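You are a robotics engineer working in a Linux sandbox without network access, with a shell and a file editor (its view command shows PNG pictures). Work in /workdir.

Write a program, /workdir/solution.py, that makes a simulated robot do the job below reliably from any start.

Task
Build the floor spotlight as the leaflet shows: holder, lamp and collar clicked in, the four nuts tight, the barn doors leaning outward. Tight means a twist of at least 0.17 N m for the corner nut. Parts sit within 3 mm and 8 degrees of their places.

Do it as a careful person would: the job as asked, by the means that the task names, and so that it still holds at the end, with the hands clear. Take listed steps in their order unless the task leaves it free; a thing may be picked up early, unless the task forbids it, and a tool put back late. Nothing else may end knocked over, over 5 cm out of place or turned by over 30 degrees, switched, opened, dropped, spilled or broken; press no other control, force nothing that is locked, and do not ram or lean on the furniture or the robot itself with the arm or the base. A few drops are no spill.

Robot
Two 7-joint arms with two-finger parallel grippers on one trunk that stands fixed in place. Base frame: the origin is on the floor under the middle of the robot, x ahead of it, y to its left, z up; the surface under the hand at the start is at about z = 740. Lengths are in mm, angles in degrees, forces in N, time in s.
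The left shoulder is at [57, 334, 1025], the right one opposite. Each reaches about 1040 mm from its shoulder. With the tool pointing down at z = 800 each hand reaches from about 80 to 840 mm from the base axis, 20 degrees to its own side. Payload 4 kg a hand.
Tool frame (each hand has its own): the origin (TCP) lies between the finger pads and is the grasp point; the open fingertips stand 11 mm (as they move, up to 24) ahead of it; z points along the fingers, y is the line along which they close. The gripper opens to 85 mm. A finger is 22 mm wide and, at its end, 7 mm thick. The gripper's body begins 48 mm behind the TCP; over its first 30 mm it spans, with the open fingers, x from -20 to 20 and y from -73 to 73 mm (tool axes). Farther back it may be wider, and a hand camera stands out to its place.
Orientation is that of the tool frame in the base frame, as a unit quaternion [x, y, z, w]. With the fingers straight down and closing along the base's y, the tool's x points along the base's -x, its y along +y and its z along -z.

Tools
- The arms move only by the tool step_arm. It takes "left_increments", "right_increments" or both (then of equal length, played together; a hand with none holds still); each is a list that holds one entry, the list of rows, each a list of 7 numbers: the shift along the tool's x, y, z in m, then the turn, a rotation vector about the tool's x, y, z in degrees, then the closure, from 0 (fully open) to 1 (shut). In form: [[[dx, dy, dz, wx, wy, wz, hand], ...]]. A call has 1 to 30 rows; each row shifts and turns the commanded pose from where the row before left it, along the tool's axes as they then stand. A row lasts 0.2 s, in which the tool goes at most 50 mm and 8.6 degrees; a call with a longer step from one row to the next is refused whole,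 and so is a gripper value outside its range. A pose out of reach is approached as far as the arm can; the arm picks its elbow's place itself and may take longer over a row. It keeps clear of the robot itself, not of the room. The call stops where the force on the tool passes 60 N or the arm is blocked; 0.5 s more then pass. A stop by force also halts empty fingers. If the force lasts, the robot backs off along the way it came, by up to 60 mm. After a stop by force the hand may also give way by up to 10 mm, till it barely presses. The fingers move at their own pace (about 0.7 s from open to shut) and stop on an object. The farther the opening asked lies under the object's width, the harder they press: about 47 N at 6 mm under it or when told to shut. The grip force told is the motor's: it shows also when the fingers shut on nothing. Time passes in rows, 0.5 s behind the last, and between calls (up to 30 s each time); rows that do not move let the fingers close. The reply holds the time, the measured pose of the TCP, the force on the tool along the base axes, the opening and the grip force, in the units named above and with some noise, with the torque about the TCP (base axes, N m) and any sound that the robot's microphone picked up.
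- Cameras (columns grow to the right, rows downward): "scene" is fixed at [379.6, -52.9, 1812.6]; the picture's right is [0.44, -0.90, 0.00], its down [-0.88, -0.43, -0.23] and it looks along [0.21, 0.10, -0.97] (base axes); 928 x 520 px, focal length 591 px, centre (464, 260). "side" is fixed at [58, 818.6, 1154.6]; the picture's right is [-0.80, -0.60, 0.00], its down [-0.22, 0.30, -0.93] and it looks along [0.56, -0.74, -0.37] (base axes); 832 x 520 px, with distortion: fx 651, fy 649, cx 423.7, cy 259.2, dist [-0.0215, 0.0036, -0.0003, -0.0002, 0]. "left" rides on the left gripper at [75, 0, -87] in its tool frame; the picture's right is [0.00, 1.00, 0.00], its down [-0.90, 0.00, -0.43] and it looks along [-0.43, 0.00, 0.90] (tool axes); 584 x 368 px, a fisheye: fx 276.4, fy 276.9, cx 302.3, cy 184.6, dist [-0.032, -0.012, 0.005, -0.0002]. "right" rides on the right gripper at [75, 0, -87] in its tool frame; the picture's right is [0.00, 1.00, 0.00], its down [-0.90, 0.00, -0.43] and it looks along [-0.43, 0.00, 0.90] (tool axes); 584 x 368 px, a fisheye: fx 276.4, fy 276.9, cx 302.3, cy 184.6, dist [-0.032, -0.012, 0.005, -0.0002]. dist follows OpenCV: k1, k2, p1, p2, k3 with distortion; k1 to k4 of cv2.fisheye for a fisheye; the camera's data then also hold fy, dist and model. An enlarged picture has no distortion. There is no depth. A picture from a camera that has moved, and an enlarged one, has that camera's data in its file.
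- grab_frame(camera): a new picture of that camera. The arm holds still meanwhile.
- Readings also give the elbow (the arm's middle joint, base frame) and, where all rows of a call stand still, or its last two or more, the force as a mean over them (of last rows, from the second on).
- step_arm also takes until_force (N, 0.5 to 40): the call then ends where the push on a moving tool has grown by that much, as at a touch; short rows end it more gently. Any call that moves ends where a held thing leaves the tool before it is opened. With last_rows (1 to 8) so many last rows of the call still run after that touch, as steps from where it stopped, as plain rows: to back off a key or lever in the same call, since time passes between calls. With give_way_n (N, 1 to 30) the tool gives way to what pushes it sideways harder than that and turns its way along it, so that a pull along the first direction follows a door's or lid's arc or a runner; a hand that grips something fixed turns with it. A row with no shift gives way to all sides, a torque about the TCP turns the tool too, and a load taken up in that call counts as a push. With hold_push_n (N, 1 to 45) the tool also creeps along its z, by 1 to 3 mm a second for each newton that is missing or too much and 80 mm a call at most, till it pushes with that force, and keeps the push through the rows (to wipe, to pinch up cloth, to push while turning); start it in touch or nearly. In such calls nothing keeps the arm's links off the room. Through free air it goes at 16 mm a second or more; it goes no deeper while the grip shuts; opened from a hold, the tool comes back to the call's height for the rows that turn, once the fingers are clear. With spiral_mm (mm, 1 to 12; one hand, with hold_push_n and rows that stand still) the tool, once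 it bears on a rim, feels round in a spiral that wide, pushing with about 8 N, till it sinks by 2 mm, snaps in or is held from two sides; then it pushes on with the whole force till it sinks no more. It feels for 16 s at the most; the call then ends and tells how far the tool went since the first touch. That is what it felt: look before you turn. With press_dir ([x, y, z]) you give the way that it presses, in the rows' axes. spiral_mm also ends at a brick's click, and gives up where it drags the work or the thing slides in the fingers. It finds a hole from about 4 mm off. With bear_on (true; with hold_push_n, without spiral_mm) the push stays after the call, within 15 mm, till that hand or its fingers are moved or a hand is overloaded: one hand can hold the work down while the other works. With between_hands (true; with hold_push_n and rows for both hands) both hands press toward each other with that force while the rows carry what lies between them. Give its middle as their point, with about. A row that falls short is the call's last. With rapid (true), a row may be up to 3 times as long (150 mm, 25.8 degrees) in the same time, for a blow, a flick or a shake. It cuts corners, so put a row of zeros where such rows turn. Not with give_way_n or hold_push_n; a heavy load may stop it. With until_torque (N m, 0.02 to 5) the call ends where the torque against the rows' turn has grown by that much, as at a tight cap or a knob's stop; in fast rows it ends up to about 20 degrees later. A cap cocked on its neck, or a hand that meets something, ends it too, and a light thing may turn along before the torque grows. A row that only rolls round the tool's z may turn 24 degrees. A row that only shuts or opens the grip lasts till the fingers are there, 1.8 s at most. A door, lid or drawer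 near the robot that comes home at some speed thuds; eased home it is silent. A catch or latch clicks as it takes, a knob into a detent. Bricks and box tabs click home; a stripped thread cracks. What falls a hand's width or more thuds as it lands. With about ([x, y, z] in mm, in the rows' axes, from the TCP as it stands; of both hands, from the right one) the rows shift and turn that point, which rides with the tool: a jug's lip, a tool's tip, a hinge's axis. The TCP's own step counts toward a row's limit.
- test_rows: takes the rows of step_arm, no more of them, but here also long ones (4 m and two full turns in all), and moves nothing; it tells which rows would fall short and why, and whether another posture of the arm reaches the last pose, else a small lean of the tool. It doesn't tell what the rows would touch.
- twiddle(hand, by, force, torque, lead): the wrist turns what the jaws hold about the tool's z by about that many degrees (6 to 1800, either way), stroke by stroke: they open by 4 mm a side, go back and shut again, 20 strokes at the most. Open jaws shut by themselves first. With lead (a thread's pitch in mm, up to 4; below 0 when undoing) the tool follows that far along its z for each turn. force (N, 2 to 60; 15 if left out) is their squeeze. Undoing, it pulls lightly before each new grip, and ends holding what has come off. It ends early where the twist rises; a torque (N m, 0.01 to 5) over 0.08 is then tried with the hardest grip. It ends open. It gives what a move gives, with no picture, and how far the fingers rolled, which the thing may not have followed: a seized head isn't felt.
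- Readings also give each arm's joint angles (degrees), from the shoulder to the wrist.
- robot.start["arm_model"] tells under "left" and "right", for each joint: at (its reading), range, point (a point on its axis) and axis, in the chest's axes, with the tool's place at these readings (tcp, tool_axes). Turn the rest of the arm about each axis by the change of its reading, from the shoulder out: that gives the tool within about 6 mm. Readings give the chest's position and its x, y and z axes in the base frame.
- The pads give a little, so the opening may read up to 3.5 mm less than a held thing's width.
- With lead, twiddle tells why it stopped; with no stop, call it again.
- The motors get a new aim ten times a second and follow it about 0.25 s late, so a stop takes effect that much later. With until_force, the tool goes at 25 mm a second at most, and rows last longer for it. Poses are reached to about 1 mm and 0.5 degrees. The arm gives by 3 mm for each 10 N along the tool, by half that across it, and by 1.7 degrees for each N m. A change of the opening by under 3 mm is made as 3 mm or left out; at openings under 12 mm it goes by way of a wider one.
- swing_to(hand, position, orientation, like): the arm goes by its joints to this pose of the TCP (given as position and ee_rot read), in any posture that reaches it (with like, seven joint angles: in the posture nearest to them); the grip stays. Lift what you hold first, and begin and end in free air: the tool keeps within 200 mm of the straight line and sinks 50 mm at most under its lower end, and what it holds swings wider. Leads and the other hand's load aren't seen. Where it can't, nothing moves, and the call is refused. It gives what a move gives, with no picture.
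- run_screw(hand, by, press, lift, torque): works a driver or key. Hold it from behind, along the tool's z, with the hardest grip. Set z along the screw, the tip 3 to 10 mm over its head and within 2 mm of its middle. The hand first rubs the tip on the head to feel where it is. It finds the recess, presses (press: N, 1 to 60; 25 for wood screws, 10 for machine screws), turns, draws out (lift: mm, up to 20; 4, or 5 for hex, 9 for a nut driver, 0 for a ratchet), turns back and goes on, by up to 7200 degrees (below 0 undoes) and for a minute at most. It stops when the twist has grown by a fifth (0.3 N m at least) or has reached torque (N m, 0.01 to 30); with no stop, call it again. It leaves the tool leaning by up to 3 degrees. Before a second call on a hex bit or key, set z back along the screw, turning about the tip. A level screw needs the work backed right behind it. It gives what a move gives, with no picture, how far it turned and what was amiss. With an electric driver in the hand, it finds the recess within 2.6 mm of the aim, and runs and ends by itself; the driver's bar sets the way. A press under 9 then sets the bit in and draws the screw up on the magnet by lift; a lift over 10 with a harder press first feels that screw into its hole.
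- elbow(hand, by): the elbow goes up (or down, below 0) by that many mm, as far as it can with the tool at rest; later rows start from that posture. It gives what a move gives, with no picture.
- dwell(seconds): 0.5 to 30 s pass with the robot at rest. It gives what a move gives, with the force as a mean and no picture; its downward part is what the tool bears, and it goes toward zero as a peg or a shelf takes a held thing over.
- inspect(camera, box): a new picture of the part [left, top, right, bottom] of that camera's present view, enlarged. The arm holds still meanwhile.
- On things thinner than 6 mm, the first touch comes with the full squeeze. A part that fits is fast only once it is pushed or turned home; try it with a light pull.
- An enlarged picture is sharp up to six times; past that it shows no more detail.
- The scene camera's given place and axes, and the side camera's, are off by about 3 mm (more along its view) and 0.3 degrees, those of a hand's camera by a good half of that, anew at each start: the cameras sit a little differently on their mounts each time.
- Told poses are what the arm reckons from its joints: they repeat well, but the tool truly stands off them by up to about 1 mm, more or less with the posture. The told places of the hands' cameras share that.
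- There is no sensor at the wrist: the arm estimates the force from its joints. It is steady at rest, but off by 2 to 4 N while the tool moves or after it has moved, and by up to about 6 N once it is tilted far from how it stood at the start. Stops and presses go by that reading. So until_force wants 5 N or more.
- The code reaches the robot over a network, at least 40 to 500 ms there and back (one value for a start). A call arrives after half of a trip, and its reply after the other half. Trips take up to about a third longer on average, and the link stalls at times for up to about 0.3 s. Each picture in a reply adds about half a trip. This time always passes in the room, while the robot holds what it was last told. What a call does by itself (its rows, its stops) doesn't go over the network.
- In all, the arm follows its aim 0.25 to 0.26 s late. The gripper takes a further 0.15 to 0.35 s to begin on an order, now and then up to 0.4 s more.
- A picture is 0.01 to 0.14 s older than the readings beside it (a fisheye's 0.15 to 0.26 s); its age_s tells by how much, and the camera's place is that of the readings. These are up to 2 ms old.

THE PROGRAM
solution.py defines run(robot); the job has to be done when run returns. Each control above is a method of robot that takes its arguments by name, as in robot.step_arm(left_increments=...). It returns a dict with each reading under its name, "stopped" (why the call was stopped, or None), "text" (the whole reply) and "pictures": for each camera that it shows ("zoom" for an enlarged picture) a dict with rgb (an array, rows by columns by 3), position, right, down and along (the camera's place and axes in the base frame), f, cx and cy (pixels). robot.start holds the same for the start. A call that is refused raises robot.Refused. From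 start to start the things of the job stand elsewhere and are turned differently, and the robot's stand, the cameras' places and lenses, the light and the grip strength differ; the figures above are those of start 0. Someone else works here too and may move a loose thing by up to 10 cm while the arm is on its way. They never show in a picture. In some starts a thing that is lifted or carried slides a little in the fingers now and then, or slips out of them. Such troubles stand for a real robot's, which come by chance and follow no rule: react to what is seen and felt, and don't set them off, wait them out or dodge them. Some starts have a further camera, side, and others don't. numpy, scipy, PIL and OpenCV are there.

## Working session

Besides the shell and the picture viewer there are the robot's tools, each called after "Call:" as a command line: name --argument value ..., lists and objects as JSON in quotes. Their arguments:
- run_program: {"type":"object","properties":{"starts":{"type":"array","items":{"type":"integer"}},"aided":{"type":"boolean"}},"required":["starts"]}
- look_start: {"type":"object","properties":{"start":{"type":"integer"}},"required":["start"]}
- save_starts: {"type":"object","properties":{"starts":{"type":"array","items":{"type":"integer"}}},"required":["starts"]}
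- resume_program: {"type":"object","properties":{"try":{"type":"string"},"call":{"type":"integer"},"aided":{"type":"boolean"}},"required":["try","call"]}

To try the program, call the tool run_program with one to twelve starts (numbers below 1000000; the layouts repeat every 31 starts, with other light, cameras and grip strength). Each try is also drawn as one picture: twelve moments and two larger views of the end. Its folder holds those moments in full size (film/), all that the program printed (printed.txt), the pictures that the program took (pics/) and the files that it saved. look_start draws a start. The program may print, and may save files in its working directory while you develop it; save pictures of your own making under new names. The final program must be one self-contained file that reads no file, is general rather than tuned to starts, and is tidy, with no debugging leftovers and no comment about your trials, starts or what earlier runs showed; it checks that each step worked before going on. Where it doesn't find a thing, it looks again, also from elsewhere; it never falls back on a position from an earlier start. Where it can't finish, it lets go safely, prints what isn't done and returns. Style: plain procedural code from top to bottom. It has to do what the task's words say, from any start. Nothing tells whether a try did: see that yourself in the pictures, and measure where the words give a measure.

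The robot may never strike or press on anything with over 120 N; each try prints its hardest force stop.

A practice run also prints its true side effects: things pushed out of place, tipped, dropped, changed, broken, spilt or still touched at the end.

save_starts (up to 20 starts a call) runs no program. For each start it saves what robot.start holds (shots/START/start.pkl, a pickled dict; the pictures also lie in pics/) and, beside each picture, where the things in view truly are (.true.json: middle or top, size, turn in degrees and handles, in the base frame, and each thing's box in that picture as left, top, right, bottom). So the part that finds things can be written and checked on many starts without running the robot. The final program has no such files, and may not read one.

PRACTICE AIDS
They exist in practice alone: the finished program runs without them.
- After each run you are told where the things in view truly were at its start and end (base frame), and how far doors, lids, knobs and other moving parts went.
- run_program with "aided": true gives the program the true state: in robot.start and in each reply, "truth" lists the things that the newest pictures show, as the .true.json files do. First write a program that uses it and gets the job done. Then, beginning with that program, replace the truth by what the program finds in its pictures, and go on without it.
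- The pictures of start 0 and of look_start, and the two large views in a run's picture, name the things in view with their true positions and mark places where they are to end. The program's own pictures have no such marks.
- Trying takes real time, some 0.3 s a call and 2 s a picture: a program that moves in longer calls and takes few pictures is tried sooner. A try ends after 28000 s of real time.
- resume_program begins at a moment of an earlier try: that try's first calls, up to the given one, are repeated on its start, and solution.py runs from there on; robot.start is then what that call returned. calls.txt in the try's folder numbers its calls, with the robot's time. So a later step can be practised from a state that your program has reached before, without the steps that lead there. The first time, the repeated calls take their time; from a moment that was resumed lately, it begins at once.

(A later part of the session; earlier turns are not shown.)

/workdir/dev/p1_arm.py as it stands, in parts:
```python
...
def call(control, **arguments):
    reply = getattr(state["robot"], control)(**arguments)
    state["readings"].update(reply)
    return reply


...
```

```bash
cd /workdir && cat dev/p1_arm.py dev/dbg.py
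```

```text
import cv2
import numpy as np
from scipy.spatial.transform import Rotation

TABLE = 740.0
HANDS = ("left", "right")
SIDE = {"left": 1, "right": -1}
SHOULDER = {hand: np.array([60.0, 330.0 * SIDE[hand], 1024.8]) for hand in HANDS}
UPPER_ARM, FOREARM, WRIST_TO_TCP = 420.8, 314.4, 309.5
JOINT_LIMITS = np.array([170, 122, 170, 143, 170, 114, 168])
X, Y, Z = np.eye(3)

state = {}


# ---------------------------------------------------------------- frames (4 x 4, mm and degrees)

def shift(x=0.0, y=0.0, z=0.0):
    frame = np.eye(4)
    frame[:3, 3] = x, y, z
    return frame


def turn(vector):
    frame = np.eye(4)
    frame[:3, :3] = cv2.Rodrigues(np.radians(np.asarray(vector, float)))[0]
    return frame


def turn_x(angle):
    return turn(X * angle)


def turn_y(angle):
    return turn(Y * angle)


def turn_z(angle):
    return turn(Z * angle)


def inv(frame):
    return np.linalg.inv(frame)


def carry(frame, points):
    return np.asarray(points, float) @ frame[:3, :3].T + frame[:3, 3]


def norm(vector):
    return np.linalg.norm(vector, axis=-1)


def unit(vector):
    return vector / np.maximum(norm(vector), 1e-9)[..., None]


def turn_vector(frame):
    return Rotation.from_matrix(frame[:3, :3]).as_rotvec(degrees=True)


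def angle_between(a, b):
    return float(np.degrees(np.arctan2(norm(np.cross(a, b)), np.dot(a, b))))


def turn_onto(a, b):
    """The shortest turn that takes direction a to direction b."""
    return turn(unit(np.cross(a, b)) * angle_between(a, b))


def placed(frame, position):
    frame = frame.copy()
    frame[:3, 3] = position
    return frame


def heading(vector):
    return float(np.degrees(np.arctan2(vector[1], vector[0])))


def wrap(angle):
    return (angle + 180) % 360 - 180


DOWN = turn_y(180)


# ---------------------------------------------------------------- the arms

def call(control, **arguments):
    reply = getattr(state["robot"], control)(**arguments)
    state["readings"].update(reply)
    return reply


def reading(hand, name):
    return np.array(state["readings"][hand + "_" + name], float)


def tool(hand):
    frame = shift(*reading(hand, "position"))
    frame[:3, :3] = Rotation.from_quat(reading(hand, "ee_rot")).as_matrix()
    return frame


def joints_for(hand, pose, swivel=0.0):
    """Joint angles with the elbow up, or None where the wrist is out of reach."""
    wrist = pose[:3, 3] - WRIST_TO_TCP * pose[:3, 2] - SHOULDER[hand]
    length = norm(wrist)
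    if not 260 < length < UPPER_ARM + FOREARM - 5:
        return None
    along = wrist / length
    up = turn(along * swivel)[:3, :3] @ unit(Z - along[2] * along)
    foot = (UPPER_ARM ** 2 - FOREARM ** 2 + length ** 2) / (2 * length)
    elbow = foot * along + np.sqrt(UPPER_ARM ** 2 - foot ** 2) * up
    angles, link = [], np.eye(4)
    for direction in (elbow, wrist - elbow, pose[:3, 2]):
        local = link[:3, :3].T @ direction
        angles += [heading(local), angle_between(local, Z)]
        link = link @ turn_z(angles[-2]) @ turn_y(angles[-1])
    angles.append(heading(-link[:3, :3].T @ pose[:3, 0]))
    side = SIDE[hand]
    return np.array(angles) * [-side, 1, side, 1, side, 1, side]


def posture(hand, pose):
    """Joint angles within the limits for this pose, or None."""
    for swivel in (0, 12, -12):
        angles = joints_for(hand, pose, swivel)
        if angles is None or (np.abs(angles) < JOINT_LIMITS).all():
            return angles
    return None


def between(start, end, count):
    """Poses along the straight way from start to end, the start left out."""
    vector = turn_vector(inv(start) @ end)
    return [placed(start @ turn(vector * part), start[:3, 3] * (1 - part) + end[:3, 3] * part)
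            for part in np.arange(1, count + 1) / count]


def straight(start, end, stride=48.0, twist=8.3):
    count = max(norm(end[:3, 3] - start[:3, 3]) / stride, norm(turn_vector(inv(start) @ end)) / twist)
    return between(start, end, max(1, int(np.ceil(count - 1e-6))))


def follow(hand, poses, **options):
    """Plays the poses as rows. Returns the last reply."""
    for first in range(0, len(poses), 30):
        rows = []
        for pose in poses[first:first + 30]:
            step = inv(state["aim"][hand]) @ pose
            rows.append([float(value) for value in (*step[:3, 3] / 1000, *turn_vector(step), state["closure"][hand])])
            state["aim"][hand] = pose
        reply = call("step_arm", **{hand + "_increments": [rows]}, **options)
        miss = inv(state["aim"][hand]) @ tool(hand)
        if reply["stopped"] or "hold_push_n" in options or norm(miss[:3, 3]) > 15:
            state["aim"][hand] = tool(hand)
            break
    return reply


def line(hand, pose, stride=48.0, **options):
    return follow(hand, straight(state["aim"][hand], pose, stride), **options)


def set_grip(hand, width):
    state["closure"][hand] = float(np.clip(1 - width / 85, 0, 1))
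    follow(hand, [state["aim"][hand]])
    return float(reading(hand, "grip_width"))


def swing(hand, pose):
    reply = call("swing_to", hand=hand, position=pose[:3, 3].tolist(), like=posture(hand, pose).tolist(),
                 orientation=Rotation.from_matrix(pose[:3, :3]).as_quat().tolist())
    state["aim"][hand] = tool(hand) if reply["stopped"] else pose


def way(hand, start, end):
    """Poses from start to end that roll the wrist the way round that its joint allows, or None."""
    lean = turn_onto(start[:3, 2], end[:3, 2])
    roll = turn_vector(inv(lean @ start) @ end)[2]
    first, last = reading(hand, "joint angles")[6], posture(hand, end)[6]
    for roll in sorted((roll, roll - np.copysign(360, roll)), key=lambda value: abs(first + SIDE[hand] * value - last)):
        count = int(max(norm(end[:3, 3] - start[:3, 3]) / 48, norm(turn_vector(lean)) / 6)) + 1
        under_way = np.clip(roll / count, -5.8, 5.8)
        at_rest = roll - under_way * count
        spins = int(np.ceil(abs(at_rest) / 23))
        moves = between(start, placed(lean @ start, end[:3, 3]), count)
        for early in (True, False):
            spin = [turn_z(at_rest * (index + 1) / spins) for index in range(spins)]
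            moved = [pose @ turn_z(under_way * (index + 1) + at_rest * early) for index, pose in enumerate(moves)]
            poses = [start @ part for part in spin] + moved if early else moved + [moved[-1] @ part for part in spin]
            angles = [joints_for(hand, pose) for pose in poses]
            if all(value is not None and value[5] < 116 for value in angles):
                if np.abs(np.diff([first] + [value[6] for value in angles])).max() < 100:
                    return poses
    return None
import pickle, time, os
np.set_printoptions(precision=2,suppress=True,linewidth=220)
def boot(robot):
    state.update(robot=robot, readings=dict(robot.start))
    state['aim']={h:tool(h) for h in HANDS}
    state['closure']={h:float(np.clip(1-reading(h,'grip_width')/85,0,1)) for h in HANDS}
def err(h,T):
    t=tool(h); return np.r_[t[:3,3]-T[:3,3],turn_vector(t@inv(T))]
```

```bash
cd /workdir && cat dev/p2_mesh.py; cat dev/e3.py; cat dev/e4.py
```

```text
# ---------------------------------------------------------------- solids and their edges

def loft(rings, ends=True):
    """Faces of a solid whose cross-sections are the rings (anticlockwise, from the bottom up)."""
    faces = [np.array([low[index - 1], low[index], high[index], high[index - 1]])
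             for low, high in zip(rings, rings[1:]) for index in range(len(low))]
    return faces + ([rings[0][::-1], rings[-1]] if ends else [])


def prism(outline, bottom, top):
    return loft([np.array([(x, y, z) for x, y in outline], float) for z in (bottom, top)])


def box(x0, x1, y0, y1, z0, z1):
    return prism([(x0, y0), (x1, y0), (x1, y1), (x0, y1)], z0, z1)


def lathe(profile, sides=32):
    """A turned solid from (radius, height) pairs; a profile that ends where it began gives a tube."""
    angles = (np.arange(sides) + 0.5) * 2 * np.pi / sides
    circle = np.c_[np.cos(angles), np.sin(angles), np.zeros(sides)] / (np.cos(np.pi / 4) if sides == 4 else 1)
    return loft([circle * radius + Z * height for radius, height in profile], profile[0] != profile[-1])


def moved(frame, faces):
    return [carry(frame, face) for face in faces]


def round_about(faces, count=4):
    return [face for index in range(count) for face in moved(turn_z(360 * index / count), faces)]


def shape_of(faces, spacing=2.0):
    """Points along the edges of the faces, with the normals that meet there, and the faces as triangles."""
    normals = [unit(np.cross(face, np.roll(face, -1, 0)).sum(0)) for face in faces]
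    open_edges, points = {}, []
    for face, normal in zip(faces, normals):
        for a, b in zip(face, np.roll(face, -1, 0)):
            key_a, key_b = tuple(a.round(3)), tuple(b.round(3))
            other = open_edges.pop((key_b, key_a), None)
            if other is None:
                open_edges[key_a, key_b] = normal
            elif other @ normal < 0.9999:
                count = int(norm(b - a) / spacing + 0.47) or 1
                points += [(a + (b - a) * (index + 0.5) / count, unit(b - a), normal, other) for index in range(count)]
    points = np.array(points)
    triangles = [((face[0], face[index], face[index + 1]), normal)
                 for face, normal in zip(faces, normals) for index in range(1, len(face) - 1)]
    return {"points": points[:, 0], "tangents": points[:, 1], "normals": points[:, 2:],
            "sharp": (points[:, 2] * points[:, 3]).sum(1) < 0.85,
            "triangles": np.array([item[0] for item in triangles]), "facing": np.array([item[1] for item in triangles])}


def hidden(eye, points, shape):
    """Which points (in the shape's frame) the shape hides from the eye."""
    corners = (shape["triangles"] - eye).astype(np.float32)
    corners = corners[(corners[:, 0] * shape["facing"]).sum(1) < 0]
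    if not len(corners) or not len(points):
        return np.zeros(len(points), bool)
    rays = (points - eye).astype(np.float32)
    planes = [np.cross(corners[:, index], corners[:, (index + 1) % 3]) for index in range(3)]
    sides = [rays @ plane.T for plane in planes]
    volume = (planes[0] * corners[:, 2]).sum(1)
    inside = (sides[0] <= 0) & (sides[1] <= 0) & (sides[2] <= 0)
    nearer = (sides[0] + sides[1] + sides[2]) * (1 - 0.4 / norm(rays))[:, None] < volume
    return (inside & nearer).any(1)


def visible_edges(shape, pose, picture, blockers=()):
    """Indices of the edge points that the picture can show."""
    eye = carry(inv(pose), picture["pose"][:3, 3])
    front = np.einsum("ijk,ik->ij", shape["normals"], eye - shape["points"]) > 0
    chosen = np.flatnonzero(np.where(shape["sharp"], front.any(1), front[:, 0] != front[:, 1]))
    pixels = project(picture, carry(pose, shape["points"][chosen]))
    height, width = picture["image"].shape[:2]
    chosen = chosen[((pixels > 4) & (pixels < (width - 5, height - 5))).all(1)]
    lifted = shape["points"] + 0.06 * shape["normals"].sum(1)
    for other, other_pose in ((shape, pose), *blockers):
        into = inv(other_pose)
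        chosen = chosen[~hidden(carry(into, picture["pose"][:3, 3]), carry(into @ pose, lifted[chosen]), other)]
    return chosen


# ---------------------------------------------------------------- fitting a shape to pictures

def camera_pose(data):
    frame = shift(*data["position"])
    frame[:3, :3] = Rotation.from_matrix(np.c_[data["right"], data["down"], data["along"]]).as_matrix()
    return frame


def as_picture(data, correction=np.eye(4)):
    return {"image": cv2.GaussianBlur(data["rgb"].astype(np.float32), (0, 0), 0.9), "f": data["f"],
            "centre": np.array([data["cx"], data["cy"]]) - 0.5, "pose": camera_pose(data) @ correction}


def project(picture, points):
    local = carry(inv(picture["pose"]), points)
    return picture["f"] * local[..., :2] / np.maximum(local[..., 2:], 1.0) + picture["centre"]


def sample(image, pixels):
    flat = pixels.reshape(len(pixels), -1, 2).astype(np.float32)
    values = cv2.remap(image, flat, None, cv2.INTER_LINEAR, borderMode=cv2.BORDER_REPLICATE)
    return values.reshape(*pixels.shape[:-1], -1)


def measure_edges(picture, points, tangents, reach):
    """For each edge point: the offsets (mm) and strengths of the picture's edges beside it,
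    and the direction in space along which the offsets count."""
    pixels = project(picture, points)
    along = project(picture, points + tangents * 0.1) - pixels
    rays = points - picture["pose"][:3, 3]
    sideways = unit(np.cross(rays, tangents))
    foreshortened = norm(np.cross(unit(rays), tangents)) < 0.25
    along = unit(along)
    across = along[:, ::-1] * (-1, 1)
    scale = ((project(picture, points + sideways * 0.1) - pixels) * across).sum(1) * 10
    steps = int(reach * np.median(np.abs(scale))) + 3
    offsets = np.arange(-steps, steps + 1)
    spots = pixels[:, None, None] + offsets[None, :, None, None] * across[:, None, None] \
        + np.array([-2.5, 0, 2.5])[None, None, :, None] * along[:, None, None]
    profile = sample(picture["image"], spots).mean(2)
    slope = norm(profile[:, 2:] - profile[:, :-2])
    before, here, after = slope[:, :-2], slope[:, 1:-1], slope[:, 2:]
    contrast = (here - 1.5) / (profile[:, 2:-2].mean(2) + 25)
    strength = np.where((here > before) & (here >= after), np.clip(contrast, 0, None), 0)
    strength = strength ** 2 / (strength ** 2 + 0.07 ** 2) * ~foreshortened[:, None]
    place = offsets[2:-2] + 0.5 * (after - before) / np.maximum(2 * here - before - after, 1e-6)
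    best = np.argsort(-strength, axis=1)[:, :5]
    found = np.take_along_axis(np.clip(place, -steps, steps), best, 1) / np.where(np.abs(scale) < 1e-3, 1, scale)[:, None]
    return found, np.take_along_axis(strength, best, 1), sideways


def nudged(pose, pivot, change):
    """The pose shifted by change[:3] and turned about the pivot by change[3:], in base axes."""
    return shift(*(pivot + change[:3])) @ turn(change[3:]) @ shift(*-pivot) @ pose


def fit(shape, pose, pictures, play, blockers=(), widths=(1.5, 0.7, 0.3), axes=np.eye(3), prior=None):
    """Moves the pose till the shape's edges lie on the pictures' edges.

    play: how far the pose is expected to lie off the prior, along and about the given axes (mm, degrees).
    Returns the pose and the share of the edges that were found."""
    prior = pose if prior is None else prior
    middle = shape["points"].mean(0)
    basis = np.kron(np.eye(2), axes)
    stiffness = basis @ np.diag(1 / np.square(play)) @ basis.T
    score = 0.0
    for width in widths:
        pivot, parts = carry(pose, middle), []
        for picture in pictures:
            chosen = visible_edges(shape, pose, picture, blockers)
            if len(chosen) > 5:
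                points = carry(pose, shape["points"][chosen])
                found, strength, sideways = measure_edges(picture, points, shape["tangents"][chosen] @ pose[:3, :3].T, 3 * width)
                grain = norm(points - picture["pose"][:3, 3]) / picture["f"]
                parts.append((found, strength, np.c_[sideways, np.radians(np.cross(points - pivot, sideways))], grain))
        if not parts:
            return pose, 0.0
        found, strength, jacobian, grain = (np.concatenate(column) for column in zip(*parts))
        strayed = np.r_[pivot - carry(prior, middle), turn_vector(pose @ inv(prior))]
        change = np.zeros(6)
        for spread in np.geomspace(width, width * 0.45, 6):
            spreads = np.hypot(spread, 0.5 * grain)[:, None]
            misses = found - (jacobian @ change)[:, None]
            likely = strength * np.exp(-0.5 * (misses / spreads) ** 2)
            weights = likely / (likely.sum(1, keepdims=True) + 0.15) / (8 * spreads ** 2)
            normal = jacobian.T @ (jacobian * weights.sum(1, keepdims=True))
            change = np.linalg.solve(normal + stiffness, jacobian.T @ (weights * found).sum(1) - stiffness @ strayed)
        pose = nudged(pose, pivot, change)
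        misses = (found - (jacobian @ change)[:, None]) / np.hypot(0.3, 0.8 * grain)[:, None]
        score = float((strength * np.exp(-0.5 * misses ** 2)).max(1).mean())
    return pose, score
CAM=shift(75,0,-87)@turn_y(-25.47)@turn_z(90)
def zoom(h,P,half):
    c=state['robot'].start['pictures'][h]; d=carry(inv(tool(h)@CAM),P); r=np.hypot(d[0],d[1]); t=np.arctan2(r,d[2]); k=c['dist']
    td=t*(1+k[0]*t**2+k[1]*t**4+k[2]*t**6); u=np.array([c['cx'],c['cy']])+c['f']*td*d[:2]/max(r,1e-9); s=c['f']*half/norm(d)
    return call('inspect',camera=h,box=[float(u[0]-s),float(u[1]-s),float(u[0]+s),float(u[1]+s)])['pictures']['zoom']
def look_pose(P,dist,yaw,off):
    T=turn_z(yaw)@turn_y(25.47-off)@DOWN
    return placed(T@CAM,np.array(P)-(T@CAM)[:3,2]*dist)@inv(CAM)
def go(h,T):
    t0=time.time();T0=state['readings']['time']
    a=state['aim'][h]; 
    if a[2,3]<960: line(h,placed(a,[a[0,3],a[1,3],960]))
    U=placed(T,[T[0,3],T[1,3],max(T[2,3],960)])
    if posture(h,U) is None: return False
    w=way(h,state['aim'][h],U)
    if w is None: print('swing'); swing(h,U)
    else: r=follow(h,w); print(len(w),r['stopped'],end=' ')
    if U[2,3]>T[2,3]: line(h,T)
    print(err(h,T),(reading(h,'joint angles')-posture(h,T)).round(),round(state['readings']['time']-T0,1),round(time.time()-t0,1))
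    return True
def run(robot):
    boot(robot); out=[]; print(time.ctime())
    tr={t['name']:np.array(t['centre']) for t in robot.start['truth']}
    ch=tr['spotlight chassis']
    def safe(T):
        H=carry(T,[[x,y,15] for x in (-12,12) for y in (-55,55)]+[[x,y,-48] for x in (-25,25) for y in (-75,75)]+[[95,y,-80] for y in (-20,20)])
        near=norm(H[:,:2]-ch[:2])<170; pan=norm(H[:,:2]-tr['plain panel'][:2])<190
        return (H[:,2]>np.where(near,890,np.where(pan,845,800))).all() and H[:,0].max()<840
    def shots(h,name,C,half,n,dist=200):
        C=np.array(C,float); c=[]
        for off in (12,30,45,58):
            for yaw in range(-180,180,20):
                T=look_pose(C,dist,yaw,off)
                if safe(T) and posture(h,T) is not None and posture(h,placed(T,[T[0,3],T[1,3],max(T[2,3],960)])) is not None: c.append((yaw,off,T,(T@CAM)[:3,2]))
        if not c: print(name,'none'); return
        sel=[c[0]]
        while len(sel)<min(n,len(c)): sel.append(max(c,key=lambda a:min(norm(a[3]-b[3]) for b in sel)))
        sel.sort(key=lambda a:posture(h,a[2])[6])
        for yaw,off,T,_ in sel:
            print(name,yaw,off,end=' ')
            go(h,T); out.append(dict(name=name,hand=h,pic=zoom(h,C,half),pose=tool(h),yaw=yaw,off=off))
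    park=lambda h: go(h,shift(230,SIDE[h]*480,1080)@turn_z(-SIDE[h]*45)@DOWN)
    if abs(ch[0]-568)<2:
        park('left')
        shots('right','mount',tr['lens mount'],85,4,240)
        shots('right','lens',tr['stepped lens'],40,4)
        shots('right','filter',tr['amber filter'],50,4)
        park('right')
        shots('left','lamp',tr['lamp capsule'],32,4)
        shots('left','ring',tr['spill ring'],40,3)
        park('left')
    else:
        h='left'; rng=np.random.default_rng(0)
        for k in range(6):
            T=shift(*rng.uniform([400,100,950],[620,400,1000]))@turn_z(rng.uniform(60,300))@DOWN
            go(h,T)
            for j in range(4):
                e=T@inv(tool(h)); a=state['aim'][h]
                line(h,placed(e@a,a[:3,3]+T[:3,3]-tool(h)[:3,3])); print('   corr',err(h,T),err(h,state['aim'][h]))
            for j in range(3):
                d=T[:3,3]-tool(h)[:3,3]
                T=shift(z=-8)@T; line(h,shift(*d)@shift(z=-8)@state['aim'][h],4); print('   down',err(h,T),err(h,state['aim'][h]))
        park('left');park('right')
        for y in (-250,-150): pass
    call('grab_frame',camera='scene')
    pickle.dump(out,open('geo.pkl','wb')); print(time.ctime())
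src=open('/workdir/dev/e3.py').read(); exec(src[:src.index('def run')])
def run(robot):
    boot(robot); out=[]; h='left'
    T=shift(420,400,980)@turn_z(-143+90)@DOWN
    go(h,T)
    for yaw,ws in ((-143+90,(85,)),(-143,(85,40,3))):
        go(h,shift(420,400,980)@turn_z(yaw)@DOWN)
        for w in ws:
            set_grip(h,w); call('dwell',seconds=.5)
            out.append(dict(name='hand',pic=call('inspect',camera='side',box=[200,30,620,300])['pictures']['zoom'],pose=tool(h),w=reading(h,'grip_width')))
    go(h,shift(560,600,860)@turn_z(-60)@DOWN)
    for w in (85,60,40,25,12,0):
        set_grip(h,w); call('dwell',seconds=.5)
        out.append(dict(name='fingers',pic=zoom(h,tool(h)[:3,3],55 if w>50 else 40),pose=tool(h),w=reading(h,'grip_width')))
    for w in (0,30,58,85):
        set_grip(h,w); line(h,shift(560,600,775)@turn_z(-60)@DOWN)
        r=line(h,shift(560,600,740)@turn_z(-60)@DOWN,3,until_force=6)
        print('touch',w,reading(h,'grip_width'),tool(h)[:3,3],reading(h,'ft_force'),r['stopped'],r['time'])
        r=call('dwell',seconds=.5); print('   ',tool(h)[:3,3],reading(h,'mean force'))
        a=tool(h); r=line(h,shift(z=10)@a); print('   up10',tool(h)[:3,3]-a[:3,3],reading(h,'ft_force'))
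    go(h,shift(230,480,1080)@turn_z(-45)@DOWN)
    h='right'
    for yaw,off in ((60,45),(100,40),(-60,55),(20,50),(170,25)):
        C=np.array([800,-215,755.]); T=look_pose(C,200,yaw,off)
        if posture(h,T) is not None and go(h,T): out.append(dict(name='collar',pic=zoom(h,C,65),pose=tool(h)))
    pickle.dump(out,open('geo.pkl','wb'))
    go(h,shift(230,-480,1080)@turn_z(45)@DOWN)
    h='left'; C=shift(624,108.5,740)@turn_z(-72.3)
    G=C@shift(0,0,34+25.5)@turn_z(180)@DOWN
    set_grip(h,25); go(h,shift(z=120)@G)
    r=line(h,G,20,until_force=8); print(r['stopped'],err(h,G)); print(set_grip(h,0),reading(h,'finger_force'))
    for k in range(4):
        r=line(h,shift(0,-20,0)@state['aim'][h],10); print(r['stopped'],tool(h)[:3,3],reading(h,'ft_force'),reading(h,'torque'),reading(h,'grip_width'))
    set_grip(h,25); line(h,shift(z=130)@state['aim'][h])
```

View /workdir/start0/pics/000_scene.png

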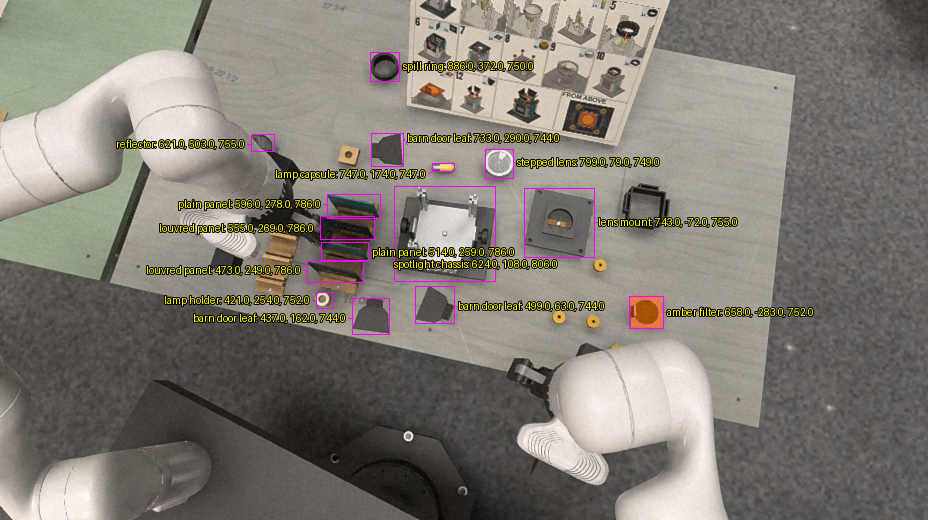

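```bash
cd /workdir && cat dev/meas.py; cat tmp/m2.py; cat tmp/m3.py; cat tmp/tr.py; cat dev/mont.py; ls runs/008_start0/pics; nproc; free -m
```

```text
exec(open('/workdir/dev/p1_arm.py').read()); exec(open('/workdir/dev/p2_mesh.py').read()); exec(open('/workdir/dev/dbg.py').read())
import sys; sys.path.insert(0,'/workdir/dev'); sys.path.insert(0,'/workdir/tmp')
from mont import mont
def overlay(shape,pose,pic,blockers=(),im=None,col=(0,255,0),k=1):
    if im is None: im=cv2.resize((255*(np.clip(pic['image'][...,::-1],0,255)/255)**.7).astype(np.uint8),None,fx=k,fy=k,interpolation=cv2.INTER_CUBIC).copy()
    c=visible_edges(shape,pose,pic,blockers)
    for u in project(pic,carry(pose,shape['points'][c])): cv2.circle(im,tuple(int(v) for v in ((u+.5)*k-.5)*16),14,col,-1,cv2.LINE_AA,4)
    return im
def bundle(make,P,free,pose,pics,play=(5,5,5,3,3,10),camfree=False,widths=(2,1.2,.7,.4,.3,.25),sp=2.0,jit=0.4):
    """refine dims; each picture gets its own small position offset (arm error)"""
    P=dict(P); n=len(pics); base=[p['pose'].copy() for p in pics]; C=np.zeros(6); off=np.zeros((n,3)); p0=pose.copy()
    for w in widths:
        sh=shape_of(make(P),sp); D=[]
        for k in free:
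            d=None
            for e in (.004,-.004):
                s2=shape_of(make({**P,k:P[k]+e}),sp)
                if len(s2['points'])==len(sh['points']): d=(s2['points']-sh['points'])/e; break
            if d is None or np.abs(d).max()>20: d=np.zeros_like(sh['points'])
            D.append(d)
        piv=pose[:3,3].copy(); F=[];S=[];J=[]
        for i,p in enumerate(pics):
            p['pose']=shift(*off[i])@base[i]@shift(*C[:3])@turn(C[3:])
            c=visible_edges(sh,pose,p); pts=carry(pose,sh['points'][c])
            f,s,sd=measure_edges(p,pts,sh['tangents'][c]@pose[:3,:3].T,3*w)
            R=p['pose'][:3,:3]; jo=np.zeros((len(c),3*n)); jo[:,3*i:3*i+3]=-sd
            J.append(np.c_[sd,np.radians(np.cross(pts-piv,sd)),-sd@R,-np.radians(np.cross(pts-p['pose'][:3,3],sd))@R,jo,np.array([((d[c]@pose[:3,:3].T)*sd).sum(1) for d in D]).reshape(len(D),len(c)).T]);F.append(f);S.append(s)
        J=np.vstack(J);F=np.vstack(F);S=np.vstack(S); x=np.zeros(J.shape[1])
        K=1/np.r_[play,([2]*3+[.25]*3 if camfree else [1e-4]*6),[jit]*3*n,[2.]*len(free)]**2
        st=np.r_[pose[:3,3]-p0[:3,3],turn_vector(pose@inv(p0)),C,off.ravel(),np.zeros(len(free))]
        for s in np.geomspace(w,w*.5,6):
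            m=F-(J@x)[:,None]; l=S*np.exp(-.5*(m/s)**2); W=l/(l.sum(1,keepdims=True)+.15)/(4*s*s)
            H=J.T@(J*W.sum(1,keepdims=True))+np.diag(K); x=np.linalg.solve(H,J.T@(W*F).sum(1)-K*st)
        pose=nudged(pose,piv,x[:6]); C+=x[6:12]; off+=x[12:12+3*n].reshape(n,3)
        for k,v in zip(free,x[12+3*n:]): P[k]+=v
    sd=np.sqrt(np.diag(np.linalg.inv(H)))
    for i,p in enumerate(pics): p['pose']=shift(*off[i])@base[i]@shift(*C[:3])@turn(C[3:])
    print(' '.join('%s=%.2f(%.2f)'%(k,P[k],s) for k,s in zip(free,sd[12+3*n:])))
    print('  pose',pose[:3,3],turn_vector(pose),'cam',C,sd[6:12] if camfree else '','off rms',off.std(0),'score %.2f'%l.max(1).mean())
    return P,pose,shape_of(make(P),sp),C
G0=pickle.load(open('/workdir/tmp/geo0.pkl','rb')); G1=pickle.load(open('/workdir/runs/007_start11/geo.pkl','rb'))
def pics_of(G,names,corr=np.eye(4)): return [as_picture(x['pic'],corr) for x in G if x['name'] in names]
def chassis(p):
    a,b,c,d=p['pi'],p['s0'],p['s1'],p['po']; e=p['sd']
    post=prism([(a,a),(b,a),(b,e),(c,e),(c,a),(d,a),(d,d),(a,d),(a,c),(e+.02,c),(e+.02,b+.02),(a,b+.02)],p['fz'],p['pz'])
    stud=moved(shift(p['st'],p['st']),lathe([(p['sr'],p['pz']),(p['sr'],p['sz']-1.5),(p['sr2'],p['sz'])],16))
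    return box(-p['bx'],p['bx'],-p['by'],p['by'],0,p['bz'])+box(-d,d,-d,d,p['fz']-p['ft'],p['fz'])+round_about(post+stud)+lathe([(p['gr'],p['fz']),(p['gr'],p['gz']-1.2),(p['gr2'],p['gz'])],24)
exec(open('/workdir/dev/meas.py').read())
c=pickle.load(open('/workdir/tmp/c0left.pkl','rb')); CL=shift(*c[:3])@turn(c[3:])
import json
def side(n):
    d=json.load(open(f'/workdir/runs/006_start0/pics/{n}_zoom.json')); d['rgb']=cv2.imread(f'/workdir/runs/006_start0/pics/{n}_zoom.png')[...,::-1]; return as_picture(d)
ims=[]
def leaf(p):
    t=p['t']/2; w=p['tw']
    up=turn_x(90)
    blade=moved(turn_x(-p['ang'])@up,prism([(-p['w0'],p['h0']),(p['w0'],p['h0']),(p['w1'],p['h1']),(p['w2'],p['h2']),(-p['w2'],p['h2']),(-p['w1'],p['h1'])],-t,t))
    r=lambda a,b,z:np.array([(-a,-b,z),(a,-b,z),(a,b,z),(-a,b,z)])
    tt=p['tt']/2
    return blade+moved(shift(y=p['ty']),loft([r(w-p['ch'],tt-p['ch'],-p['tl']),r(w,tt,-p['tl']+p['ch3']),r(w,tt,0.5)]))
P=dict(t=2.5,tw=15,ang=24,w0=18,h0=0.01,w1=27,h1=9,w2=34,h2=43.5,tt=4,tl=16,ch=1,ch3=1.3,ty=0.01)
pics=pics_of(G0,['leaf'],CL)
sh=shape_of(leaf(P)); best=0
for a in (9,-171):
    T=shift(493,487,741.25)@turn_z(a)@shift(0,-12,0)@turn_x(-66); T,s=fit(sh,T,pics,[5,5,.1,.1,.1,5],widths=(4,3,2,1,.5)); print(a,s)
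    if s>best: best,pose=s,T
P,pose,sh,_=bundle(leaf,P,['h2','tl','w0','w1','h1'],pose,pics,play=(3,3,.1,.1,.1,3),widths=(1,.7,.5,.4,.3,.25,.2))
s=side(299); T,sc=fit(sh,pose,[s],[5,5,5,.1,.1,.3],widths=(4,3,2,1,.5)); s['pose']=pose@inv(T)@s['pose']; print(sc)
P,pose,sh,_=bundle(leaf,P,[k for k in P if k not in('h0',)],pose,pics+[s],play=(3,3,.3,1,1,3),widths=(.25,.2,.2,.15))
print(pose)
ims+=[overlay(sh,pose,pics[2],k=2)[300:884,300:884],overlay(sh,pose,s)[:,100:684]]
def lamp(p): return lathe([(p['rb']-1,0),(p['rb'],1),(p['rb'],p['zb']),(p['r'],p['zb']),(p['r'],p['zc']),(p['rt'],p['h'])],24)
P=dict(rb=6.5,zb=17,r=7.5,zc=37,rt=2.5,h=43)
pics=pics_of(G0,['post'],CL); pics=[pics[0],pics[3]]; sh=shape_of(lamp(P)); best=0
for a in (113,-67):
    T=shift(747,174,747.5)@turn_z(a)@turn_y(90)@shift(z=-21.5); T,s=fit(sh,T,pics,[5,5,.1,.1,.1,5],widths=(3,2,1,.5)); print(a,s)
    if s>best: best,pose=s,T
P,pose,sh,_=bundle(lamp,P,['rb','zb','r','zc','rt','h'],pose,pics,play=(3,3,.3,1,1,3),widths=(1,.7,.5,.4,.3))
ims+=[overlay(sh,pose,pics[0],k=2)[584:,200:784]]
def mount(p):
    hole=lathe([(p['hr'],p['t']),(p['hr'],0),(p['hr']+.3,0.3),(p['hr']+.3,p['t']-.3),(p['hr'],p['t'])][::-1],16)
    tube=lambda r,z0,z1,n: lathe([(r,z0),(r+.5,z0+.6),(r+.5,z1-.6),(r,z1),(r,z0)],n)
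    return box(-56,56,-56,56,0,p['t'])+box(-p['b'],p['b'],-p['b'],p['b'],p['t'],p['h'])+round_about(moved(shift(p['hx'],p['hx']),lathe([(p['hr'],p['t']-.01),(p['hr'],p['t']+.01)],16)))+lathe([(p['r'],p['h']-.01),(p['r'],p['h']+.01)])
P=dict(t=7,h=14,b=28,hx=47.5,hr=3.8,r=23); pics=pics_of(G1,['mount']); sh=shape_of(mount(P),3); best=0
for a in range(0,360,45):
    T=shift(640,-251,754)@turn_z(a)@turn_x(6)@turn_z(105-a)@shift(z=-7); T,s=fit(sh,T,pics,[5,5,3,3,3,3],widths=(3,2,1,.5))
    if s>best: best,pose=s,T
P,pose,sh,CR=bundle(mount,P,list(P),pose,pics,play=(1,1,1,1,1,3),camfree=True,sp=3.1,widths=(1.5,1,.7,.5,.4,.3,.25))
ims+=[overlay(sh,pose,pics[0])]; CR=shift(*CR[:3])@turn(CR[3:])
def lens(p): return lathe([(p['rs']-1,0),(p['rs'],1),(p['rs'],p['zs']),(27,p['zs']),(27,p['h']),(p['ri'],p['h']),(p['ri'],p['h']-2)])
P=dict(rs=22.5,zs=6,h=18.5,ri=22); pics=pics_of(G1,['lens'],CR)
P,pose,sh,_=bundle(lens,P,list(P),shift(727,-387,740),pics,play=(3,3,.3,.01,.01,.01),camfree=True); ims+=[overlay(sh,pose,pics[0])]
def filt(p): return box(-p['a'],p['a'],-p['a'],p['a'],0,p['t'])+box(-p['w'],p['w'],p['y0'],p['y1'],p['t'],p['h'])+lathe([(p['r'],p['t']-.01),(p['r'],p['t']+.01)])
P=dict(a=29,t=4,w=11,y0=-27,y1=-23,h=24,r=22); pics=pics_of(G1,['filter'],CR); sh=shape_of(filt(P)); best=0
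for a in range(0,360,90):
    T=shift(434,-300,740)@turn_z(175+a); T,s=fit(sh,T,pics,[5,5,.3,.1,.1,3],widths=(3,2,1,.5)); print(a,s)
    if s>best: best,pose=s,T
P,pose,sh,_=bundle(filt,P,list(P),pose,pics,play=(3,3,.3,.01,.01,2),camfree=True); ims+=[overlay(sh,pose,pics[0])]
def ring(p): return lathe([(p['ri'],0),(p['rs']-1,0),(p['rs'],1),(p['rs'],p['zs']),(28,p['zs']),(28,p['h']),(p['ri'],p['h']),(p['ri'],0)])
P=dict(rs=25,zs=5,h=20,ri=22); pics=pics_of(G1,['ring'])
P,pose,sh,_=bundle(ring,P,list(P),shift(449,284,740),pics,play=(1,1,.3,.01,.01,.01),camfree=True,widths=(3,2,1.5,1,.7,.5,.3))
mont('/workdir/tmp/m.png',ims,3,420)
src=open('/workdir/tmp/m2.py').read()
exec(src[:src.index("P=dict(t=2.5")])
P=dict(t=2.6,tw=15,ang=24,w0=19,h0=0.01,w1=27,h1=8,w2=34,h2=42.7,tt=4,tl=15,ch=1,ch3=1.3,ty=0.01)
pics=pics_of(G0,['leaf'],CL)
sh=shape_of(leaf(P))
pose=shift(490.6,501.2,741.3)@turn_z(9)@turn_x(114)
P,pose,sh,_=bundle(leaf,P,['h2','tl'],pose,pics,play=(3,3,.1,.1,.1,3),widths=(.7,.5,.4,.3,.25,.2))
s=side(299); T,sc=fit(sh,pose,[s],[5,5,5,.1,.1,.3],widths=(3,2,1,.5,.3)); s['pose']=pose@inv(T)@s['pose']; print(sc)
P,pose,sh,_=bundle(leaf,P,[k for k in P if k not in('h0',)],pose,pics+[s,s],play=(3,3,.1,.1,.1,3),widths=(.3,.25,.2,.2,.15))
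ims+=[overlay(sh,pose,s)[:,100:684]]
def nut(p): return lathe([(p['rs'],0),(p['rs'],p['zs']),(p['r'],p['zs']),(p['r'],p['h']),(p['ri'],p['h']),(p['ri'],2)],24)
P=dict(rs=8,zs=4,r=12,h=15,ri=3.3); pics=pics_of(G0,['nuts']); 
p=pics[0]; ray=p['pose'][:3,:3]@np.r_[(np.array([153,281])-p['centre'])/p['f'],1]; q=p['pose'][:3,3]+ray*(755-p['pose'][2,3])/ray[2]
P,pose,sh,C=bundle(nut,P,list(P),shift(q[0],q[1],740),pics,play=(3,3,.01,.01,.01,.01),camfree=True,widths=(3,2,1.5,1,.7,.5,.3))
pics=pics_of(G1,['filter'],shift(1.7,.4,.7)@turn([.14,.2,-.1])); p=pics[0]; ray=p['pose'][:3,:3]@np.r_[(np.array([203,498])-p['centre'])/p['f'],1]; q=p['pose'][:3,3]+ray*(755-p['pose'][2,3])/ray[2]
P,pose,sh,C=bundle(nut,P,['rs','zs','h'],shift(q[0],q[1],740),pics[:1],play=(3,3,.3,.01,.01,.01),widths=(1.5,1,.7,.5,.3))
ims+=[overlay(sh,pose,pics[0],k=3)[1168:,300:884]]
def rack(p):
    f=box(-p['a'],p['a'],-p['b'],p['b'],0,p['t'])
    for k in range(4):
        y=(k-1.5)*p['pitch']
        f+=box(-p['w'],p['w'],y+p['g'],y+p['g']+p['c'],p['t'],p['h'])+box(-p['w'],p['w'],y-p['g']-p['c'],y-p['g'],p['t'],p['h'])
    return f
P=dict(a=26,b=88,t=6,pitch=42,w=25,g=2.5,c=5,h=19); pics=pics_of(G0,['rack'],CL); sh=shape_of(rack(P),4)
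best=0
for dx in range(-15,16,5):
  for dy in range(-15,16,5):
    T,s=fit(sh,shift(512+dx,367+dy,740)@turn_z(-77),pics[:2],[5,5,.1,.1,.1,1],widths=(2,1))
    if s>best: best,pose=s,T
P,pose,sh,C=bundle(rack,P,list(P),pose,pics,play=(3,3,.1,.01,.01,1),widths=(2.5,2,1.5,1,.7,.5,.3),sp=4.1)
ims+=[overlay(sh,pose,pics[3])]
P=dict(a=36,b=88,t=6,pitch=42,w=35,g=2,c=5,h=31); pics=pics_of(G0,['panels'],CL)
def rp(p): return rack(p)+[f for k in range(4) for f in box(-p['pw'],p['pw'],(k-1.5)*p['pitch']-p['pt'],(k-1.5)*p['pitch']+p['pt'],6,p['ph'])]
P.update(pw=42.5,pt=1.5,ph=85)
P,pose,sh,C=bundle(rp,P,[k for k in P if k!='pt'],shift(534.5,264,740)@turn_z(-77),pics,play=(1,1,.1,.01,.01,1),widths=(2.5,2,1.5,1,.7,.5,.3),sp=4.1)
ims+=[overlay(sh,pose,pics[4])]
mont('/workdir/tmp/m.png',ims,4,440)
import json,glob,pickle,numpy as np
def truth(i):
    d={}
    for f in glob.glob(f'/workdir/shots/{i}/pics/*.true.json'):
        for t in json.load(open(f))['things']:
            d[(t['name'],tuple(t['centre']))]=t
    return list(d.values())
def start(i): return pickle.load(open(f'/workdir/shots/{i}/start.pkl','rb'))
import cv2,sys,numpy as np,os
def mont(out,files,cols,h=None,label=True):
    ims=[cv2.imread(f) if isinstance(f,str) else f for f in files]
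    if h: ims=[cv2.resize(i,(int(i.shape[1]*h/i.shape[0]),h),interpolation=cv2.INTER_AREA) for i in ims]
    H=max(i.shape[0] for i in ims);W=max(i.shape[1] for i in ims)
    rows=-(-len(ims)//cols); M=np.zeros((rows*H,cols*W,3),np.uint8)
    for k,i in enumerate(ims):
        y,x=k//cols*H,k%cols*W; M[y:y+i.shape[0],x:x+i.shape[1]]=i
        if label and isinstance(files[k],str): cv2.putText(M,os.path.basename(files[k])[:-4],(x+3,y+14),0,.45,(0,255,255),1)
    cv2.imwrite(out,M)
if __name__=='__main__':
    mont('/workdir/tmp/m.png',sys.argv[3:],int(sys.argv[1]),int(sys.argv[2]) or None)
000_left.json
000_left.png
000_right.json
000_right.png
000_scene.json
000_scene.png
000_side.json
000_side.png
006_zoom.json
006_zoom.png
011_zoom.json
011_zoom.png
015_zoom.json
015_zoom.png
018_zoom.json
018_zoom.png
2
               total        used        free      shared  buff/cache   available
Mem:            3984         275        3741          13         182        3709
Swap:              0           0           0
```

```bash
cd /workdir && python3 - <<'E'
s=open('dev/e3.py').read()
s=s.replace("""    return call('inspect',camera=h,box=[float(u[0]-s),float(u[1]-s),float(u[0]+s),float(u[1]+s)])['pictures']['zoom']""","""    return call('inspect',camera=h,box=[float(max(0,u[0]-s)),float(max(0,u[1]-s)),float(min(584,u[0]+s)),float(min(368,u[1]+s))])['pictures']['zoom']""")
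open('dev/e3.py','w').write(s)
E
cat dev/p1_arm.py dev/dbg.py dev/e4.py > solution.py; python3 dev/mont.py 2 520 runs/008_start0/pics/*zoom.png
```

```text
(no output)
```

Call:
run_program --starts '[0]' --aided true

```text
start 0: the program ran to its end; ended at 128 s after 77 calls; force stops 0; side effects: none; picture: runs/009_start0/film.png
truly, at the start (base frame, mm): spotlight chassis middle [624.0, 108.0, 806.0], turned -72.0 degrees; reflector middle [621.0, 503.0, 755.0], turned 59.0 degrees; spill ring middle [886.0, 372.0, 750.0], turned 56.0 degrees; louvred panel middle [473.0, 249.0, 786.0], turned -77.0 degrees; plain panel middle [514.0, 259.0, 786.0], turned -77.0 degrees; louvred panel middle [555.0, 269.0, 786.0], turned -77.0 degrees; plain panel middle [596.0, 278.0, 786.0], turned -77.0 degrees; lens mount middle [743.0, -72.0, 755.0], turned -77.0 degrees; stepped lens middle [799.0, 79.0, 749.0], turned 167.0 degrees; amber filter middle [658.0, -283.0, 752.0], turned -155.0 degrees; barn door leaf middle [437.0, 162.0, 744.0], turned -72.0 degrees; barn door leaf middle [733.0, 290.0, 744.0], turned 31.0 degrees; barn door leaf middle [499.0, 63.0, 744.0], turned -175.0 degrees; barn door leaf middle [493.0, 487.0, 744.0], turned 9.0 degrees; lamp holder middle [421.0, 254.0, 752.0], turned -21.0 degrees; lamp capsule middle [747.0, 174.0, 747.0], turned 23.0 degrees
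truly, at the end (base frame, mm): spotlight chassis middle [626.0, 90.0, 806.0], turned -73.0 degrees; reflector middle [621.0, 503.0, 755.0], turned 59.0 degrees; spill ring middle [886.0, 372.0, 750.0], turned 56.0 degrees; louvred panel middle [473.0, 249.0, 786.0], turned -77.0 degrees; plain panel middle [514.0, 259.0, 786.0], turned -77.0 degrees; louvred panel middle [555.0, 269.0, 786.0], turned -77.0 degrees; plain panel middle [596.0, 278.0, 786.0], turned -77.0 degrees; lens mount middle [743.0, -72.0, 755.0], turned -77.0 degrees; stepped lens middle [799.0, 79.0, 749.0], turned 167.0 degrees; amber filter middle [658.0, -283.0, 752.0], turned -155.0 degrees; barn door leaf middle [437.0, 162.0, 744.0], turned -72.0 degrees; barn door leaf middle [733.0, 290.0, 744.0], turned 31.0 degrees; barn door leaf middle [499.0, 63.0, 744.0], turned -175.0 degrees; barn door leaf middle [493.0, 487.0, 744.0], turned 9.0 degrees; lamp holder middle [421.0, 254.0, 752.0], turned -21.0 degrees; lamp capsule middle [747.0, 174.0, 747.0], turned 23.0 degrees
17 None [0.4  0.2  0.   0.05 0.1  0.13] [ 55.  12.  75.   2. -25.   6.  29.] 5.8 6.5
1 None [ 0.4   0.2   0.    0.1  -0.05 -0.08] [ 55.  12.  75.   2. -25.   6.  29.] 1.1 1.4
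5 None [ 0.3   0.4   0.1   0.18  0.18 -0.53] [ 7.  0.  8.  0. -2.  0.  3.] 2.7 2.4
9 None [ 1.   -0.7   0.9  -0.06 -0.1  -0.26] [ 23.   6.  47.   1. -37.   8.  26.] 5.4 6.0
touch 0 0.0 [560.7 599.7 763.6] [-0.4 -0.1 -0.1] stopped in row 7 (left hand): the force on the tool changed by as much as was asked; the commanded pose now lies on the row's line, as far along as the tool got 53.3
    [560.9 599.7 763.6] [-0.21  0.02 -0.39]
   up10 [0.8 0.1 9.8] [-0.8 -1.2 -0.1]
touch 30 30.0 [560.2 600.6 763.1] [-0.6  0.7 -0.3] stopped in row 7 (left hand): the force on the tool changed by as much as was asked; the commanded pose now lies on the row's line, as far along as the tool got 60.4
    [560.4 600.5 763.1] [-0.31  0.89 -1.05]
   up10 [-0.2 -0.9  9.6] [-0.4  0.9 -1.7]
touch 58 58.0 [560.5 599.6 758.8] [0.  0.6 0.1] stopped in row 8 (left hand): the force on the tool changed by as much as was asked; the commanded pose now lies on the row's line, as far along as the tool got 68.1
    [560.7 599.6 758.8] [-0.37  0.57 -0.18]
   up10 [-0.2 -0.5  9.9] [ 0.2  0.8 -2. ]
touch 85 84.8 [559.4 600.  750.5] [ 0.7  0.9 -0.5] stopped in row 11 (left hand): the force on the tool changed by as much as was asked; the commanded pose now lies on the row's line, as far along as the tool got 76.2
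    [559.4 600.1 750.5] [ 0.57  0.87 -0.43]
   up10 [ 0.  -0.5  9.4] [-1.6  0.7 -2. ]
8 None [ 0.7  -1.6  -0.4   0.26  0.02  0.23] [ -81.  -33. -110.    1.   20.    2.  -34.] 4.6 5.0
20 None [ 0.03  0.17  0.4   0.03  0.02 -0.1 ] [ 18.   8.  59.   1. -54.  18.  17.] 9.3 10.4
4 None [ 0.41 -0.19  0.25  0.06 -0.2  -0.07] [ 30.  15.  67.   2. -70.  31.  38.] 3.4 4.1
13 None [ 0.    1.   -1.   -0.02 -0.26  0.13] [-28.   8. -11.   1.  -7.   3.  19.] 6.4 6.6
18 None [ 1.8  -0.6  -1.   -0.   -0.    0.12] [ 152. -111.  103.    1.   61.   18.  -31.] 6.3 6.9
None [ 2.   -0.6  -1.   -0.   -0.    0.12]
10.0 46.9
None [627.3  98.7 799.2] [-4.2 13.9  2.3] [ 0.07 -0.19 -0.13] 10.0
None [628.2  86.7 799. ] [-1.2 13.8  2.2] [ 0.07 -0.1  -0.07] 10.0
None [628.2  86.7 799.1] [-1.9 14.7  3.1] [ 0.06 -0.1  -0.08] 10.0
None [628.2  86.7 799.1] [-1.6 14.6  3. ] [ 0.07 -0.02 -0.13] 10.0
```

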